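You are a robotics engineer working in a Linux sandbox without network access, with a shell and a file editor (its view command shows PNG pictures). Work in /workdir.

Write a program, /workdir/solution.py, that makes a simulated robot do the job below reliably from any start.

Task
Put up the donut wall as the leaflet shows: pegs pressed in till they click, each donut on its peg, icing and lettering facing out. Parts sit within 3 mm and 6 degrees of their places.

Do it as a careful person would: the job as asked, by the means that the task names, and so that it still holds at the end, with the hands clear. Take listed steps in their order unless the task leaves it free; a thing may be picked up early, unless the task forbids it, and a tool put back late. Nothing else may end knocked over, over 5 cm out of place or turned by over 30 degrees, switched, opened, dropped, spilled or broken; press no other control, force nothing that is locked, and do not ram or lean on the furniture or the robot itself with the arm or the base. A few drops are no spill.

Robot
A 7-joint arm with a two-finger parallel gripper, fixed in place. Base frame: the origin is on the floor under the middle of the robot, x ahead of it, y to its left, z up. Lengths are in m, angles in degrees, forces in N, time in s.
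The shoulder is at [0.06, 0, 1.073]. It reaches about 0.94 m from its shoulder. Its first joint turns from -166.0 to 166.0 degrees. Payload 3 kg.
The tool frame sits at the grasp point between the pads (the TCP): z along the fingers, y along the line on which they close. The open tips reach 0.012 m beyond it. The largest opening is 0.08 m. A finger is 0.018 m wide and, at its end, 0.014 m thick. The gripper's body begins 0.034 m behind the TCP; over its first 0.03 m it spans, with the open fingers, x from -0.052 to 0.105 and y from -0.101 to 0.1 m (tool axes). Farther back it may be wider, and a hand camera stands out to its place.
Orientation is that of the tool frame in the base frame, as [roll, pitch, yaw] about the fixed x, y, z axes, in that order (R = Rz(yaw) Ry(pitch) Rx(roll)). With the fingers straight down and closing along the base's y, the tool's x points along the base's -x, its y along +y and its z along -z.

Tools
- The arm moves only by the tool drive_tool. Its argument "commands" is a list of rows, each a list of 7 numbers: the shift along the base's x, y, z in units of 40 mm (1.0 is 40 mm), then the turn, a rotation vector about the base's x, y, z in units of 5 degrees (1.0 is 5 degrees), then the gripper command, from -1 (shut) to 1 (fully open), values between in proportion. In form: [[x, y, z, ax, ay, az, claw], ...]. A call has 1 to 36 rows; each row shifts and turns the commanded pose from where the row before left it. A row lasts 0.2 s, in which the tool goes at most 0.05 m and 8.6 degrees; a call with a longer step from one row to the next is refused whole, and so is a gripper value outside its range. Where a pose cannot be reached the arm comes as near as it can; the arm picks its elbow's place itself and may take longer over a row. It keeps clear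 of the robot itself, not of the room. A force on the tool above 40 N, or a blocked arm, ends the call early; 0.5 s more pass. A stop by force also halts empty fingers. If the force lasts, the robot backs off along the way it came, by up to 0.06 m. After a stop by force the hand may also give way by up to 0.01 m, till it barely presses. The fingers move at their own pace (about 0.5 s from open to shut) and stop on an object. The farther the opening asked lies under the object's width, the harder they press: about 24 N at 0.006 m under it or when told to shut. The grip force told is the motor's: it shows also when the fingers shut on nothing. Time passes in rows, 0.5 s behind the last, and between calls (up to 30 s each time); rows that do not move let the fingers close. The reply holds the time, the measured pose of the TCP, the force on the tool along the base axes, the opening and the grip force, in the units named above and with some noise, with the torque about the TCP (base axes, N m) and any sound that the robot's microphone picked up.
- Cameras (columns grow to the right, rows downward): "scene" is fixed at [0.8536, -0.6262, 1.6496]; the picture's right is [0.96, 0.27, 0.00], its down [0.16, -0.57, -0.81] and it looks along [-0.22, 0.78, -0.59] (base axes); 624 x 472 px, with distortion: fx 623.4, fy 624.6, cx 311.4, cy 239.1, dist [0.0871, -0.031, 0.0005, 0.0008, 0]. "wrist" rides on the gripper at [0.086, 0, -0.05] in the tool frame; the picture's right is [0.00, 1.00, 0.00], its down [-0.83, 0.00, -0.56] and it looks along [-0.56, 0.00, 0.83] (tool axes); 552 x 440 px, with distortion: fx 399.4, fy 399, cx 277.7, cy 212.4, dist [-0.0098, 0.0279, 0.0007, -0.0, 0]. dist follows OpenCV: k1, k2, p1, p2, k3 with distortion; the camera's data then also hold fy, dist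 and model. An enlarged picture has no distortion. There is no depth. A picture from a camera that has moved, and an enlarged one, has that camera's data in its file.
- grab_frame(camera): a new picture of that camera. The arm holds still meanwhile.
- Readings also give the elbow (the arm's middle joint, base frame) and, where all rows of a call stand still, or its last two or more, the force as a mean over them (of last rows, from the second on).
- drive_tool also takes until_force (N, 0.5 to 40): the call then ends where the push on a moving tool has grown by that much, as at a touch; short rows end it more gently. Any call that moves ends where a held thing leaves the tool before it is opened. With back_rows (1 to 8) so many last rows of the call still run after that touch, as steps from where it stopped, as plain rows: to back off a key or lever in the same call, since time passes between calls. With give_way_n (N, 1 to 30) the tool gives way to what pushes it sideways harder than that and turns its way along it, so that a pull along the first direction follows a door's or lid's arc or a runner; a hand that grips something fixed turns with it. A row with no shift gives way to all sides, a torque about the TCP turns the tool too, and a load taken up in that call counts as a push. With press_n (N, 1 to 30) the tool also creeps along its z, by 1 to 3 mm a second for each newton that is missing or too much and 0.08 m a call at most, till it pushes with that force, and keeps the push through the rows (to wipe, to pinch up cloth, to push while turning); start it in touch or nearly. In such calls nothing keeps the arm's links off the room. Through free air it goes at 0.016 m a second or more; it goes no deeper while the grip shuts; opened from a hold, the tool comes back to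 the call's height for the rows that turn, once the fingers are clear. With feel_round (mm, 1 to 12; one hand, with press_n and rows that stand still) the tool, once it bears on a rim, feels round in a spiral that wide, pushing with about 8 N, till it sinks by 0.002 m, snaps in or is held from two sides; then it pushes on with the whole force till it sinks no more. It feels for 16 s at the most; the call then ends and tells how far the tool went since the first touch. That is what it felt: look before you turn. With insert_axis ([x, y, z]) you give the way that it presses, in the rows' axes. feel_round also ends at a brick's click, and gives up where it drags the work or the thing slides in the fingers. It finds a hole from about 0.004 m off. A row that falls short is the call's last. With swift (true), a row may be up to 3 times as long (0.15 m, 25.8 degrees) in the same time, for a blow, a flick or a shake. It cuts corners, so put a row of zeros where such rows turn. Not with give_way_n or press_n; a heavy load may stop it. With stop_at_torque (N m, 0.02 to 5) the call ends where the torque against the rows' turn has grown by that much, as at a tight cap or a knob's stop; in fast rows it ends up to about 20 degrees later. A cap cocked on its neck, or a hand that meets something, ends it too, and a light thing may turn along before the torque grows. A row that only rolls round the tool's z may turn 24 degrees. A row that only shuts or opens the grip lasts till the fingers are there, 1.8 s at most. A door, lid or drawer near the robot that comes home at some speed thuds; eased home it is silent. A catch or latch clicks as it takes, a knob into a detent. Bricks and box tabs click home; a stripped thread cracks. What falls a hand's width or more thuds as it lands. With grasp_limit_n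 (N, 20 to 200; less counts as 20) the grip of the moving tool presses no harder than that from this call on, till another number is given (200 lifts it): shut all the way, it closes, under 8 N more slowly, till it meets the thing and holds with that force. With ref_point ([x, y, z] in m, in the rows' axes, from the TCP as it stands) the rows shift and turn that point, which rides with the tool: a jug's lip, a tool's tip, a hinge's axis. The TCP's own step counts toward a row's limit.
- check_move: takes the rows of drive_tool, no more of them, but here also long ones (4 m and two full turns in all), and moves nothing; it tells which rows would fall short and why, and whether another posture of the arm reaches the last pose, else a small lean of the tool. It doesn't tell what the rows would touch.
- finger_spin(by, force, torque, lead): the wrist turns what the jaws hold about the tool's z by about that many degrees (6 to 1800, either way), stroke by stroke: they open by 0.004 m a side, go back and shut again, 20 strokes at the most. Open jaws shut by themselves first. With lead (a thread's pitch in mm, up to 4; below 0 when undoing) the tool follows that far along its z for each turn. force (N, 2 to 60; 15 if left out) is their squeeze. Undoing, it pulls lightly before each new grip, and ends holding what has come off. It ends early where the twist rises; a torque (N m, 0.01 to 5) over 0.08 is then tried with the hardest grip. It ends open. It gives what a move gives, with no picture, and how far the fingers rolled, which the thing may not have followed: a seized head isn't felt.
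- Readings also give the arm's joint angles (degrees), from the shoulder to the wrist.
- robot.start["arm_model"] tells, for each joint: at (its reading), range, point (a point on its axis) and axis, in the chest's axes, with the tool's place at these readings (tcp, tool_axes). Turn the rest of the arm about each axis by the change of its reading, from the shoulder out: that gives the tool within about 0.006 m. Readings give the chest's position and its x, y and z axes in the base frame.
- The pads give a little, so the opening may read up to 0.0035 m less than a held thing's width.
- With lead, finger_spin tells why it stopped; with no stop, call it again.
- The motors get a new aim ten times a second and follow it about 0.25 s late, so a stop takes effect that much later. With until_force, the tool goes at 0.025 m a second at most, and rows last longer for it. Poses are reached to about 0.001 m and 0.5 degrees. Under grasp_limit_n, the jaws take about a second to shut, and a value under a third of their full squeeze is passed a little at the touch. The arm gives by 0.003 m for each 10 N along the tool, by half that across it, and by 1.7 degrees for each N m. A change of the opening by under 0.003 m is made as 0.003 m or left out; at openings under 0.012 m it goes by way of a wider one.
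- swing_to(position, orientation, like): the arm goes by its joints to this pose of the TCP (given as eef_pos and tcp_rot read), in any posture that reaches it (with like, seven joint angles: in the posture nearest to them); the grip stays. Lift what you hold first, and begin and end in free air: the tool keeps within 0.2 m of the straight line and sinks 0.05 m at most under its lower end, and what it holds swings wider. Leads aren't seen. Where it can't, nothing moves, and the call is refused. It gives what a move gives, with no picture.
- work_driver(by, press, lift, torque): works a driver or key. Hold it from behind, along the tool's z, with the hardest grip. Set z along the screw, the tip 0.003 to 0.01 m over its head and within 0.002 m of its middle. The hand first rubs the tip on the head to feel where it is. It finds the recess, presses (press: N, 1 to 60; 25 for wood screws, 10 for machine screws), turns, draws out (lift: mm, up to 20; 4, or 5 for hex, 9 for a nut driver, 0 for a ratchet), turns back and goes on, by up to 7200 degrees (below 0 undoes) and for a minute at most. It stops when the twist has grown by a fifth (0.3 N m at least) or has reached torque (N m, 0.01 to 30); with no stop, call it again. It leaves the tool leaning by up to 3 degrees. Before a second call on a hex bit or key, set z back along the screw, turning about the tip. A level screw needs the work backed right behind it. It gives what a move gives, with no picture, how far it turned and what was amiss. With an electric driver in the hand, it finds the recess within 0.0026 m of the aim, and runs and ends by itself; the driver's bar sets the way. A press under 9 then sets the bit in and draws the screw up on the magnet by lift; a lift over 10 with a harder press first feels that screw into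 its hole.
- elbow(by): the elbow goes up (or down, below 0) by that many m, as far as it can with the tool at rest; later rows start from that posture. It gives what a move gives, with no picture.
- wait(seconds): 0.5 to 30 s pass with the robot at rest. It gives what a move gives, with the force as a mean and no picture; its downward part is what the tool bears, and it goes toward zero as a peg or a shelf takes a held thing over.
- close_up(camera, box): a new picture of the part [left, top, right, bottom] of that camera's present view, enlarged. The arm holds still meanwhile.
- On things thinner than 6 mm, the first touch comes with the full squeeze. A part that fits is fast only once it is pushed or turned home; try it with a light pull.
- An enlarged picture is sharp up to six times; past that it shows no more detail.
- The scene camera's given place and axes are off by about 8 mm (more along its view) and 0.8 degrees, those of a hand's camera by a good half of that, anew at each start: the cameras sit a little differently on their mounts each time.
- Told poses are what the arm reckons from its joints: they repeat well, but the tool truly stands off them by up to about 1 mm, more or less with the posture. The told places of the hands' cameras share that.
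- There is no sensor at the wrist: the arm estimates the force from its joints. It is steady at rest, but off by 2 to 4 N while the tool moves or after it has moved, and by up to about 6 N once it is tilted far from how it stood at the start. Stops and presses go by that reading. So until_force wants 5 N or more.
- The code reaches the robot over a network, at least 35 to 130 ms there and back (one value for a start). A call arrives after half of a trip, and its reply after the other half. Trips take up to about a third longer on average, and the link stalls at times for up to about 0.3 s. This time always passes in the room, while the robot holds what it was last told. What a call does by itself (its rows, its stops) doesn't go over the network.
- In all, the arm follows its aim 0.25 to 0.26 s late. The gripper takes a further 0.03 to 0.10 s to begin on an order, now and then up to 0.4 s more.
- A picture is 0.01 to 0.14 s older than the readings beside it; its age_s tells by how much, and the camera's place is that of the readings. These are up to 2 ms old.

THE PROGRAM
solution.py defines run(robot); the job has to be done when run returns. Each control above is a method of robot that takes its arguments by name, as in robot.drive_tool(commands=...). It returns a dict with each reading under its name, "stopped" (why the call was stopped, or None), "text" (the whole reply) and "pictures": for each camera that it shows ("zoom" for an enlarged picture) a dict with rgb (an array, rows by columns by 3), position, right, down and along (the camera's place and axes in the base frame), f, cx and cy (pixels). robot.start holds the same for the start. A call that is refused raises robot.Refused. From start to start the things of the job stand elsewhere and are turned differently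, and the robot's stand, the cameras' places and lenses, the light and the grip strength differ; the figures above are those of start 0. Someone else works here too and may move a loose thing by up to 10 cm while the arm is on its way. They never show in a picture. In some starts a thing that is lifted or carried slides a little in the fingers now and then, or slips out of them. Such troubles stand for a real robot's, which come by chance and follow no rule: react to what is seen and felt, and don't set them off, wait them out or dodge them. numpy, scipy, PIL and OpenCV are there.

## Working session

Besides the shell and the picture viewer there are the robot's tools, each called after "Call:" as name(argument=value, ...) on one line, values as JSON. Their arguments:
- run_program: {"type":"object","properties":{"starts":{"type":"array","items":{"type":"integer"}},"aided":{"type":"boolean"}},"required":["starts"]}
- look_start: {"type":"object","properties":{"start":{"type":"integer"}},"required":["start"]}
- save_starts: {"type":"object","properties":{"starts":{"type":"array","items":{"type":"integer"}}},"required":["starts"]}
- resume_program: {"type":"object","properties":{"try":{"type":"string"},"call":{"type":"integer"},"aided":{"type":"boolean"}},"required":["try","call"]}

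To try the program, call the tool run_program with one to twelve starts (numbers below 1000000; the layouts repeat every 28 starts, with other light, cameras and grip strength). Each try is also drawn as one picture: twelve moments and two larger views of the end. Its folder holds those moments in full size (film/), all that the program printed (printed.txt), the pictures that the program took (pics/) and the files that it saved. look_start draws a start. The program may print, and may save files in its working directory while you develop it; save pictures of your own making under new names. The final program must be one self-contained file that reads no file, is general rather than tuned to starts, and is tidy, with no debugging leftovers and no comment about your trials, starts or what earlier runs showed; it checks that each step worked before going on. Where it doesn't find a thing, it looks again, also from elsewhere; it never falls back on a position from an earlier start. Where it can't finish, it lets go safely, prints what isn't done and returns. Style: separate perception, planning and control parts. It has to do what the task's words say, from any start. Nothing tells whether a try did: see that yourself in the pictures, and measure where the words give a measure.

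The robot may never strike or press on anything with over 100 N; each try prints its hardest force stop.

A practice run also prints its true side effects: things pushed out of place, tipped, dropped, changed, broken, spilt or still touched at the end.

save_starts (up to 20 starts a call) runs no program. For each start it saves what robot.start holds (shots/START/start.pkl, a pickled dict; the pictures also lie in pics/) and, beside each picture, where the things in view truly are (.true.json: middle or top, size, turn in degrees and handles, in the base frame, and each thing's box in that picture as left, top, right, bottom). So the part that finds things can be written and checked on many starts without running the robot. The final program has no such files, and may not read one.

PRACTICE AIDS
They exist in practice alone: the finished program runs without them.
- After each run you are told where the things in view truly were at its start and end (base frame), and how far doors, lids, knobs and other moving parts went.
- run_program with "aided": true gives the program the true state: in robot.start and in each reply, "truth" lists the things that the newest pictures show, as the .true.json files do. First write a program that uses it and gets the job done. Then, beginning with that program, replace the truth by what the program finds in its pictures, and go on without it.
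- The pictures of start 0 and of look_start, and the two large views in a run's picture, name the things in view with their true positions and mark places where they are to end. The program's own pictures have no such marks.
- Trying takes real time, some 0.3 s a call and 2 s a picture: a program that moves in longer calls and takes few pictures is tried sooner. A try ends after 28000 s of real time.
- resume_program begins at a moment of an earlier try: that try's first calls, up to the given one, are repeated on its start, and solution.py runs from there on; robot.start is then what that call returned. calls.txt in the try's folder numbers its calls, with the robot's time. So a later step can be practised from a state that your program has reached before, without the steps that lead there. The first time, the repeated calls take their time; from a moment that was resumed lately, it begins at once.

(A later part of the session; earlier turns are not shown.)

```bash
cd /workdir && cat src/d3_job.py
```

```text
# ------------------------------------------------------------------------------------------------
# Control: the job
# ------------------------------------------------------------------------------------------------
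WALL = ("board", "foot")


class Job(Bench):
    """The leaflet's steps. Each raises Trouble if it did not work, and can then be tried again."""

    def __init__(self, robot):
        super().__init__(robot)
        self.foot = self.board = self.sign = self.peg_holder = None
        self.standing_pegs, self.silent_pegs, self.pegs_lost = [], [], 0
        self.board_up = self.sign_up = self.sign_handled = False
        self.pegs_in, self.donuts_on = set(), set()
        self.corners_tried, self.hole_offsets, self.flaws = [], [], []

    @property
    def seat(self):
        """Where the board stands in the foot."""
        return self.foot @ shift(SLOT_X, 0, FOOT[2] - SLOT[2])

    @property
    def ahead(self):
        return heading(self.foot[:, 0])

    # The foot ------------------------------------------------------------------------------------
    def find_the_foot(self):
        arm = self.arm
        arm.toward(shift(0, 0, max(1.15 - place(arm.tool)[2], 0)) @ arm.tool)
        for azimuth, distance in [*itertools.product((40, 5, 65, -20, 22), (0.62, 0.76)),
                                  *itertools.product((40, 5, 75, -25, 105, -55), (0.48,))]:
            target = SHOULDER * (1, 1, 0) + distance * bearing(azimuth) + TABLE_Z * Z
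            picture = self.view(target, [azimuth], [74, 66], 0.58, but=["foot"])
            foot = picture and find_foot(picture)
            if foot is not None:
                self.note_foot(foot)
                if self.table is None:
                    self.table, arm.gain = self.foot, white_balance([picture], foot)
                    self.room.furnish(self.table)
                return
        raise Missing("the marble foot was not found")

    def note_foot(self, foot):
        self.foot = standing(*place(foot)[:2], heading(foot[:, 0]))
        self.room.things["foot"] = [Box.on(self.foot, FOOT)]

    def calibrate_camera(self):
        pictures = []
        for azimuths, elevations, distance, roll in CALIBRATION_VIEWS:
            options = [Option(0.2 * (i + j) + 0.01 * abs(twist),
                              [viewpoint(carry(self.foot, FOOT[2] * Z), self.ahead + azimuth, elevation, distance,
                                         roll + twist)])
                       for i, azimuth in enumerate(azimuths) for j, elevation in enumerate(elevations)
                       for twist in either_way(30)]
            if self.begin([option for option in options if self.room.hand_gap(option.tools, 0.08)[0] > 0.02]):
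                pictures.append(self.look(but=["foot"]))
        foot, mount, support = calibrate(pictures, self.foot) if len(pictures) > 2 else (None, None, 0)
        if support < 0.75:
            self.find_the_foot()
            raise Trouble("the camera could not be calibrated on the foot")
        self.arm.mount, self.arm.gain = mount, white_balance(pictures, foot)
        self.note_foot(foot)

    # The board -----------------------------------------------------------------------------------
    def find_the_board(self):
        for picture in self.survey(["left"], but=["board", "board holder"]):
            board = find_board(picture)
            if board is not None:
                self.note_board(board)
                self.room.expect_unseen(0.06)
                return
        raise Missing("the board was not found")

    def note_board(self, board):
        self.board = board
        self.room.things["board"] = board_boxes(board)
        if apart(board, self.seat)[0] > 0.05:
            self.room.things["board holder"] = [Box.on(board @ shift(0, 0, -0.008), BOARD_HOLDER)]

    def see_board(self):
        """Measures the board from close by, wherever it stands."""
        picture = self.view(carry(self.board, 0.12 * Z), heading(self.board[:, 0]) + np.array(either_way(25, 45)),
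                            (50, 60), 0.36, but=[*WALL, "board holder"])
        if picture and apart(self.board, self.seat)[0] < 0.05:
            board = fit_wall(picture, [self.seat], range(len(HOLES)), (), 0.8)
            board = fit_board(picture, self.board) if board is None else board
        else:
            board = picture and find_board(picture)
        if board is None:
            self.find_the_board()
            raise Trouble("the board is not where it was")
        self.note_board(board)

    def board_ways(self, hold):
        """The options for bringing the board so held into the slot, by either corner."""
        return [Option(0, [self.seat @ shift(0, 0, 0.03) @ corner_first(side)[0] @ hold, self.seat @ hold], side)
                for side in (1, -1)]

    def take_board(self):
        arm, later = self.arm, self.room.supposing(board=[])
        option = self.begin(grasps(self.room, self.board, BOARD_HOLDS, 0.05, 0.06, 0.05),
                            lambda option: later.choose(self.board_ways(option.hold), option.joints))
        if not option:
            raise Trouble("the board is out of reach")
        self.look()  # DEV
        self.pinch(option.tools[1], 0.05, BOARD[0], board_boxes(self.board), upright=True)
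        hold = inverse(self.board) @ arm.tool
        self.room.things["board"] = []
        arm.move(shift(0, 0, 0.05) @ arm.aim, speed=0.08)
        if arm.opening < (BOARD[0] + TAB[0]) / 2:
            raise Trouble("the board has slid down in the fingers")
        return hold

    def slot_board(self, hold, side):
        """Lowers the held board into the slot. Returns how far above its seat it comes to bear."""
        arm = self.arm
        stages = [self.seat @ stage @ hold for stage in corner_first(side)]
        if all(arm.toward(stage, 0.02, until_force=14) for stage in stages):
            if arm.toward(shift(0, 0, -0.008) @ self.seat @ hold, 0.02, until_force=8):
                return np.inf
        print("board miss", (place(inverse(self.seat) @ arm.tool @ inverse(hold)) * 1000).round(1))  # DEV
        return place(inverse(self.seat) @ arm.tool @ inverse(hold))[2]

    def board_seated(self):
        way, twist = difference(np.eye(4), inverse(self.seat) @ self.board)
        print("board seen", (way * 1000).round(1), twist.round(1))  # DEV
        return np.linalg.norm(way[:2]) < 0.008 and way[2] < 0.004 and abs(twist[0]) < 1.2

    def put_up_board(self):
        arm = self.arm
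        self.note_board(self.board)
        self.see_board()
        if not self.board_seated():
            hold = self.take_board()
            option = self.begin([way._replace(cost=5 * self.corners_tried.count(way.hold))
                                 for way in self.board_ways(hold)])
            if not option:
                raise Trouble("the slot is out of reach")
            if not shows_foot(self.look(but=["foot"]), self.foot):
                self.put_back()
                self.note_board(self.board)
                self.find_the_foot()
                self.calibrate_camera()
                raise Trouble("the foot is not where it was")
            self.corners_tried.append(option.hold)
            if self.slot_board(hold, option.hold) > 0.01:
                arm.move(shift(0, 0, 0.05) @ arm.tool, speed=0.08)
                raise Trouble("the board did not go into the slot")
            self.note_board(arm.tool @ inverse(hold))
            self.let_go(0.05, 0.06)
            self.see_board()
            if not self.board_seated():
                raise Trouble("the board is not down in the slot")
        self.board_up = True
        self.note_wall(self.seat)

    # The wall as it stands -----------------------------------------------------------------------
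    def note_wall(self, board):
        """Takes over how the seated board leans, and enters what is on it."""
        self.board = self.seat @ turn(Y, np.clip(lean_of(board), -ROCK, ROCK))
        self.room.things.update({
            "board": board_boxes(self.board),
            "hung sign": [Box.on(self.board @ shift(0, 0, BOARD[2]), SIGN)] * self.sign_up,
            "hung pegs": [peg_box(on_wall(self.board, index)) for index in self.pegs_in],
            "hung donuts": [box for index in self.donuts_on for box in donut_boxes(donut_place(self.board, index))]})

    def see_wall(self, picture):
        """The board's pose as this picture has it."""
        board = fit_wall(picture, [self.seat, self.board], set(range(len(HOLES))) - self.pegs_in,
                         self.pegs_in - self.donuts_on)
        if board is None:
            raise Trouble("the board is not where it was")
        print("wall", (place(inverse(self.seat) @ board) * 1000).round(1), difference(np.eye(4), inverse(self.seat) @ board)[1].round(1))  # DEV
        self.note_wall(board)
        return board

    def wall_views(self, sides):
        """Pictures of the wall from the front and so far to the sides, in all of which the board is at self.board."""
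        pictures, boards = [], []
        for side in sides:
            picture = self.view(carry(self.seat, (-0.02, 0, 0.135)), self.ahead + side + np.array(either_way(10, 20)),
                                (45, 53, 61), 0.32, but=[*WALL, "hung sign", "hung donuts"])
            if picture:
                boards.append(self.see_wall(picture.behind(self.room.boxes_of("hung sign", "hung donuts"))))
                pictures.append(picture)
        if not pictures:
            raise Trouble("found no view of the wall")
        self.note_wall(self.seat @ turn(Y, np.mean([lean_of(board) for board in boards])))
        return [aligned(picture, board, self.board) for picture, board in zip(pictures, boards)]

    def for_the_hand(self, board):
        """Where the hand finds the board that the camera shows at this pose, going by the pegs that went in."""
        return board @ shift(0, *np.median(self.hole_offsets + [(0, 0.0012)], 0))

    # The sign ------------------------------------------------------------------------------------
    def find_standing_sign(self, everywhere):
        """The sign that stands on the table, facing as it does, or None."""
        surveys = self.survey(["left", "behind", "front"], everywhere=everywhere)
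        for sign in itertools.chain([self.sign], map(find_sign, surveys)):
            if sign is None or not self.on_table(sign):
                continue
            self.note_sign(sign)
            across = heading(sign[:, 0]) + (180 if sign[:2, 0] @ (place(sign) - SHOULDER)[:2] < 0 else 0)
            for sides in ([0, 180, 30, -30, 150, -150], [180, 45, -45, 135, -135]):
                picture = self.view(carry(sign, 0.02 * Z), across + np.array(sides), (55, 65, 42), 0.22)
                for close in (find_sign(picture), fit_sign(picture, sign)) if picture else ():
                    facing = None if close is None else lettering(picture, close)
                    if facing is not None:
                        return facing
        return None

    def find_fallen_sign(self):
        """The sign, however it lies, or None."""
        first = [] if self.sign is None else [carry(self.sign, SIGN[2] / 2 * Z)]
        for sign, pictures in self.find_fallen(sign_shape(), self.survey(["behind", "left", "front"]), [], first):
            for read in (lettering, slotted):
                readings = [] if sign is None else [read(picture, sign) for picture in pictures]
                sign = next((told for told in readings if told is not None), None)
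            if sign is not None:
                self.note_sign(sign)
                with contextlib.suppress(Missing):
                    self.find_the_pegs()
                return sign
        return None

    def find_the_sign(self):
        sign = None if self.sign_handled else self.find_standing_sign(everywhere=True)
        self.note_sign(self.find_fallen_sign() if sign is None else sign)
        if self.sign is None:
            raise Missing("the sign was not found")

    def note_sign(self, sign):
        self.sign = sign
        self.room.things["sign"] = [] if sign is None else [Box.on(sign, SIGN)]

    def sign_way(self, hold):
        tools = [self.seat @ shift(0, 0, BOARD[2] + rise) @ hold for rise in (0.04, 0)]
        clear = box_gaps(np.array(tools), HAND_BOXES + finger_boxes(0.05), [Box.on(self.seat, BOARD)]).min() > 0.004
        return [Option(0, tools)] * bool(clear)

    def sign_grasp(self, room, sign):
        """The grasp that takes the sign from this pose straight to its tab, or None."""
        holds = SIGN_HOLDS if sign[2, 2] > 0.9 else [(cost, hold) for cost, hold in SIGN_END_HOLDS
                                                     if abs(hold[0, 1]) > 0.99 and hold[2, 3] > SIGN[2] / 2]
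        options = grasps(room.supposing(sign=[Box.on(sign, SIGN)]), sign, holds, 0.05, 0.06, 0.05)
        return room.choose(options, self.arm.joints,
                           lambda option: room.choose(self.sign_way(option.hold), option.joints))

    def take_sign(self, option, width):
        """Returns the hold in which the sign ends up."""
        arm, up = self.arm, np.abs(self.sign[2, :3]).round(1)
        arm.travel(option.joints)
        picture = self.look()
        sign = fit_sign(picture, self.sign, np.r_[0.003 * (1 - up), up], 0.005)
        if sign is None and not lies_there(picture, sign_shape(), self.sign):
            raise Trouble("the sign is not where it was")
        tool = (self.sign if sign is None else sign) @ option.hold
        sign, self.sign_handled = tool @ inverse(pinched(option.hold)), True
        self.pinch(tool, width, between_fingers(SIGN, option.hold), [Box.on(sign, SIGN)], upright=sign[2, 2] > 0.9)
        hold = inverse(sign) @ arm.tool
        self.room.things["sign"] = []
        arm.move(shift(0, 0, 0.05) @ arm.aim, speed=0.1)
        return hold

    def fetch_sign(self):
        """Brings the sign to a handier spot. One that has fallen is stood on end, to be taken upright from there."""
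        upright, table = self.sign[2, 2] > 0.9, self.see_table()
        later = self.room.supposing(board=board_boxes(self.seat), sign=[])
        for width, back in ((0.075, 0.06), (0.07, 0.05), (0.062, 0.04)):
            options = grasps(self.room, self.sign, SIGN_FETCHES if upright else SIGN_END_HOLDS, width, back, 0.05)
            option, spot = self.plan_move(table, options,
                                          lambda hold: (np.eye(4) if upright else on_end(hold), pinched(hold)),
                                          lambda sign: [Box.on(sign, SIGN)], lambda sign: self.sign_grasp(later, sign))
            if option:
                self.take_sign(option, width)
                self.put_down(spot)
                self.note_sign(spot.hold)
                self.sign_handled = not upright
                return
        raise Trouble("the sign is out of reach")

    def ready_sign(self):
        """Fetches the sign beforehand if the board, once it is up, would be in the way."""
< truncated lines 287-506 >
...face, _ in self.loose_donuts)
                + sum(ICINGS[index] == colour for index in self.donuts_on)
                < ICINGS.count(colour))

    def donut_search(self, colour, everywhere, known):
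        """Wide pictures, for as long as a donut of this colour is missing. Keeps the others' boxes in `known`."""
        surveys = self.survey(["right", "front"], everywhere=everywhere)
        while self.short_of(colour) and (picture := next(surveys, None)):
            self.see_donuts(picture)
            known[:] = self.room.boxes_of("hung pegs", "hung donuts") + [
                box for face, donut in self.loose_donuts if face != "dough" for box in donut_boxes(donut)]
            if self.short_of(colour):
                yield picture

    def fallen_donut(self, colour):
        """A missing donut of this colour, however it lies, and a picture of it; or None."""
        known = []
        list(self.donut_search(colour, False, known))
        for donut, close in self.find_fallen(donut_shape(colour), self.donut_search(colour, True, known), known):
            if donut[2, 2] < 0.8 or face_of(close[0], donut) in (colour, None):
                return donut, close[0]
        return None

    def find_a_donut(self, colour):
        """A fallen donut comes first, since it would be in the way of the others."""
        for find in (self.fallen_donut, self.flat_donut) * 2:
            if found := find(colour):
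                return found
        raise Missing(f"no {colour} donut was found")

    def without(self, donut):
        """The room as it will be once this donut is taken."""
        return self.room.supposing(donuts=[box for _, other in self.other_donuts(donut) for box in donut_boxes(other)])

    def donut_grasps(self, donut, picture, holds):
        """Grasps of the donut; those that bring a fingertip down on the slate cost more."""
        options = []
        for option in grasps(self.without(donut), donut, holds, 0.07, 0.06, 0.06):
            tips = carry(option.tools[1], grid([-0.011, 0, 0.011], [-0.052, -0.04, -0.03, 0.03, 0.04, 0.052], [0.012]))
            low = tips[:, 2].min() < TABLE_Z + 0.008
            options.append(option._replace(cost=option.cost + 12 * low * slate_share(picture, tips)))
        return options

    def clasp(self, donut, tool, width):
        """Takes gentle hold of a donut. Returns a function that tells the hold from a picture, or None if it cannot."""
        arm = self.arm
        self.descend(tool, width)
        for opening, enough in ((0.0503, 0.8), (0.049, 0.4)):
            arm.grip(0.058, 20)
            arm.grip(opening, 20)
            squeezes = []
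            for _ in range(4):
                arm.rest(0.5)
                squeezes.append(arm.squeeze)
            print("clasp", arm.opening, squeezes)  # DEV
            if np.mean(squeezes[1:]) > enough:
                break
        else:
            self.let_go(width, 0.06)
            raise Trouble("the fingers missed the donut")
        hold, first = upright_hold(inverse(donut) @ arm.tool), arm.look()

        def hold_in(picture):
            motion = slid(first, picture, hold)
            return None if motion is None else inverse(motion) @ hold

        self.hold(donut_boxes(donut), lambda: arm.feels_something() or hold_in(arm.look()) is not None)
        return hold_in

    def take_donut(self, colour, donut, option):
        arm = self.arm
        arm.travel(option.joints)
        self.mishaps.append(donut)
        picture = self.look()
        if not lies_there(picture, donut_shape(colour), donut):
            self.see_donuts(picture)
            raise Trouble("the donut is not where it was")
        hold_in = self.clasp(donut, option.tools[1], 0.07)
        self.note_donuts(self.other_donuts(donut))
        arm.move(shift(0, 0, 0.06) @ arm.aim, speed=0.1)
        return hold_in

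    def lay_out_donut(self, colour, donut, picture):
        """Takes a donut that cannot be hung as it lies, and lays it on a free spot with the icing up."""
        table = self.see_table()
        options = [option._replace(cost=option.cost + laying(upright_hold(option.hold))[0])
                   for option in self.donut_grasps(donut, picture, TURNING_HOLDS + DONUT_HOLDS)]
        option, spot = self.plan_move(table, options, lambda hold: (laying(upright_hold(hold))[1], upright_hold(hold)),
                                      lambda rest: donut_boxes(shift(place(rest))))
        if not option:
            self.mishaps.append(donut)
            raise Trouble("found no way to lay the donut out")
        print("lay out", option.cost, upright_hold(option.hold)[2], laying(upright_hold(option.hold))[1][2])  # DEV
        self.take_donut(colour, donut, option)
        self.put_down(spot)
        self.see_donuts(next(self.close_views(place(spot.hold), 0.3), None) or self.look())

    def donut_way(self, room, index, hold):
        tools = [on_wall(self.board, index, out) @ upright_hold(hold) for out in (0.085, DONUT_STANDOFF)]
        return [Option(0, tools)] if room.hand_gap(tools, 0.064, but=["hung donuts"]).min() > 0.002 else []

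    def allowing_for(self, peg, hold, slid_hold):
        """The hold to go by once the donut has slid: its shift, and as much of its turn as the hand has room for."""
        twist = difference(inverse(hold), inverse(slid_hold))[1]
        holds = [inverse(nudge([*place(inverse(slid_hold)), *share * twist]) @ pose(hold[:3, :3].T))
                 for share in (1, 0.7, 0.4, 0)]
        gaps = self.room.hand_gap([peg @ shift(0, 0, DONUT_STANDOFF) @ other for other in holds], 0.055,
                                  but=["hung donuts"])
        return holds[np.argmax(np.minimum(gaps, 0.002))]

    def release_donut(self, peg, hold, hold_in):
        """Brings the held donut, which is round the peg or before it, to its place, and lets go of it there."""
        arm = self.arm
        arm.load = arm.load._replace(present=None)
        with contextlib.suppress(Trouble):
            for _ in range(2):
                arm.arrive(peg @ shift(0, 0, DONUT_STANDOFF) @ hold, 0.04, place(inverse(hold)))
                now = hold_in(arm.look())
                if now is None or apart(inverse(now), inverse(hold))[0] < 0.001:
                    break
                hold = self.allowing_for(peg, hold, now)
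        self.let_go(0.064, 0.08)

    def hang_donut(self, index):
        arm, colour = self.arm, ICINGS[index]
        donut, picture = self.find_a_donut(colour)
        icing_up = donut[2, 2] > 0.6 and face_of(picture, donut) == colour
        options = self.donut_grasps(donut, picture, DONUT_HOLDS) if icing_up else []
        room = self.without(donut)
        option = room.choose(options, arm.joints,
                             lambda option: room.choose(self.donut_way(room, index, option.hold), option.joints))
        if not option:
            self.lay_out_donut(colour, donut, picture)
            raise Trouble("the donut had to be laid out first")
        hold_in = self.take_donut(colour, donut, option)
        if not self.begin(self.donut_way(self.room, index, option.hold)):
            raise Trouble("the peg is out of reach")
        picture = self.look(but=[*WALL, "load"])
        hold = hold_in(picture)
        if hold is None:
            if arm.load.present():
                raise Trouble("the donut has slid too far in the fingers")
            arm.load = Load()
            raise Dropped("the donut has left the fingers")
        picture = picture.behind([box.moved(picture.tool) for box in arm.load.boxes])
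        board = self.see_wall(picture)
        peg = on_wall(self.for_the_hand(board), index)
        hold = self.allowing_for(peg, upright_hold(option.hold), hold)
        arm.arrive(peg @ shift(0, 0, 0.058) @ hold, point=place(inverse(hold)))
        self.release_donut(peg, hold, hold_in)
        if face_of(self.look(but=WALL), donut_place(board, index)) != colour:
            if fit_hung_donut(self.wall_views([-30, 30]), self.board, index) is None:
                raise Dropped("the donut did not stay on its peg")
        self.donuts_on.add(index)
        self.note_wall(self.board)

    # Truing up -----------------------------------------------------------------------------------
    def move_donut(self, index, donut):
        """Takes hold of a hung donut again and brings it to its place."""
        room = self.room.supposing(**{"hung donuts": [box for other in self.donuts_on - {index}
                                                      for box in donut_boxes(donut_place(self.board, other))]})
        holds = [(cost + 3 * shallow, hold) for shallow in (0, 1)
                 for cost, hold in round_holds(0.004 + 0.003 * shallow, either_way(12, 24))
                 if hold[1, 1] < -0.999]
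        offset = inverse(on_wall(self.board, index)) @ donut
        offset = pose(turn(X, difference(np.eye(4), offset)[1][0])[:3, :3], (-DONUT_SAG, 0, offset[2, 3]))
        option = self.begin(grasps(room, on_wall(self.board, index) @ offset, holds, 0.066, 0.07, 0))
        if not option:
            raise Trouble("the hung donut is out of reach")
        peg = on_wall(self.for_the_hand(self.see_wall(self.look(but=WALL))), index)
        hold_in = self.clasp(peg @ offset, peg @ offset @ option.hold, 0.066)
        self.arm.load = Load()
        self.arm.arrive(peg @ shift(DONUT_SAG, 0, 0) @ offset @ option.hold, 0.02)
        self.release_donut(peg, option.hold, hold_in)

    def right_board(self):
        """Pushes the board back by the end of its top middle peg; let go, it settles upright in the slot."""
        arm = self.arm
        tools = [[on_wall(self.for_the_hand(self.seat), 1, PEG_BODY + 0.012 + out) @ downward((0, 0, 0), 0)
                  @ turn(Y, tilt)
                  for out in (0.05, 0.014, -0.002)] for tilt in either_way(15)]
        option = self.begin([Option(rank, way) for rank, way in enumerate(tools)])
        if not option:
            raise Trouble("the board is out of reach")
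        arm.grip(0)
        arm.arrive(option.tools[1])
        arm.toward(option.tools[2], 0.01, until_force=9)
        arm.press(6, self.foot[:3, 0])
        arm.move(option.tools[0], speed=0.05)
        arm.grip(0.05)

    def inspect(self, allowed):
        """Measures the wall and notes its flaws. Returns the donuts that are further off than allowed."""
        pictures, astray, self.flaws = self.wall_views([-30, 30, 0]), {}, []
        if self.sign_up and self.sign_error(pictures) is None:
            self.flaws.append("the sign is not seen on its tab")
        for index in sorted(self.donuts_on):
            donut = fit_hung_donut(pictures, self.board, index)
            if donut is None:
                print("donut", index, "not seen")  # DEV
                if all(face_of(picture, donut_place(self.board, index)) != ICINGS[index] for picture in pictures):
                    self.donuts_on.remove(index)
                else:
                    self.flaws.append(f"donut {index + 1} could not be measured")
                continue
            way, twist = difference(np.eye(4), inverse(donut_place(self.board, index)) @ donut)
            print("donut", index, (way * 1000).round(1), twist.round(1))  # DEV
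            if abs(way[2]) > allowed or abs(twist[0]) > 3.5:
                astray[index] = donut
            if abs(way[2]) > 0.003 or abs(twist[0]) > 6:
                self.flaws.append(f"donut {index + 1} is off its place")
        print("lean", round(lean_of(self.board), 2))  # DEV
        self.note_wall(self.board)
        return astray

    # The whole -----------------------------------------------------------------------------------
    def attempt(self, step, *arguments, tries=6):
        """Tries a step till it works. Returns whether it did."""
        while tries > 0:
            try:
                step(*arguments)
                return True
            except (Trouble, ArithmeticError, LookupError, ValueError, cv2.error) as trouble:
                print(f"{step.__name__.replace('_', ' ')}: {trouble}")
                if not isinstance(trouble, Trouble): import traceback; print("FAIL", traceback.format_exc())  # DEV
                tries -= 3 if isinstance(trouble, Missing) else 1
                if isinstance(trouble, Dropped):
                    self.arm.rest(2)
                    self.arm.robot.grab_frame(camera="scene")  # DEV
                    self.look()  # DEV
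            if self.arm.load.boxes:
                with contextlib.suppress(Trouble):
                    self.put_back()
        return False

    def hang_donuts(self, count):
        """Hangs the donuts that are missing on the first so many pegs, and trues up all that hang."""
        for allowed in (0.0014, 0.0019, 0.0024, 1):
            for index in sorted((self.pegs_in & set(range(count))) - self.donuts_on):
                self.attempt(self.hang_donut, index, tries=9)
            hung = len(self.donuts_on)
            astray = self.inspect(allowed)
            if allowed == 1 or not astray and len(self.donuts_on) == hung:
                break
            for index, donut in astray.items():
                self.attempt(self.move_donut, index, donut, tries=1)
        if lean_of(self.board) < -0.65 and 1 in self.pegs_in:
            self.attempt(self.right_board, tries=2)
            self.inspect(1)

    def do(self):
        if not all(self.attempt(step) for step in (self.find_the_foot, self.find_the_board, self.calibrate_camera)):
            return
        self.attempt(self.ready_sign, tries=3)
        if not self.attempt(self.put_up_board):
            return
        self.attempt(self.put_up_sign, tries=9)
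        for _ in HOLES:
            self.attempt(self.press_peg, tries=9)
        for count in (3, 6):
            self.attempt(self.hang_donuts, count, tries=2)

    def stand_clear(self):
        """Sets down whatever is still held, and takes the hand away from it."""
        with contextlib.suppress(Trouble):
            if self.arm.load.boxes:
                self.put_back()
        with contextlib.suppress(Trouble):
            self.arm.get_clear()

    def undone(self):
        """What is missing from the wall, or amiss on it."""
        holes = range(len(HOLES))
        return (["the board is not in the foot"] * (not self.board_up)
                + ["the sign is not on its tab"] * (not self.sign_up)
                + [f"peg {index + 1} is not in" for index in holes if index not in self.pegs_in]
                + [f"peg {index + 1} did not click" for index in self.silent_pegs]
                + [f"donut {index + 1} ({ICINGS[index]}) is not hung" for index in holes if index not in self.donuts_on]
                + self.flaws)


def run(robot):
    job = Job(robot)
    try:
        job.do()
    finally:
        job.stand_clear()
        print("Not done: " + "; ".join(job.undone()) if job.undone() else "The donut wall is up.")
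```

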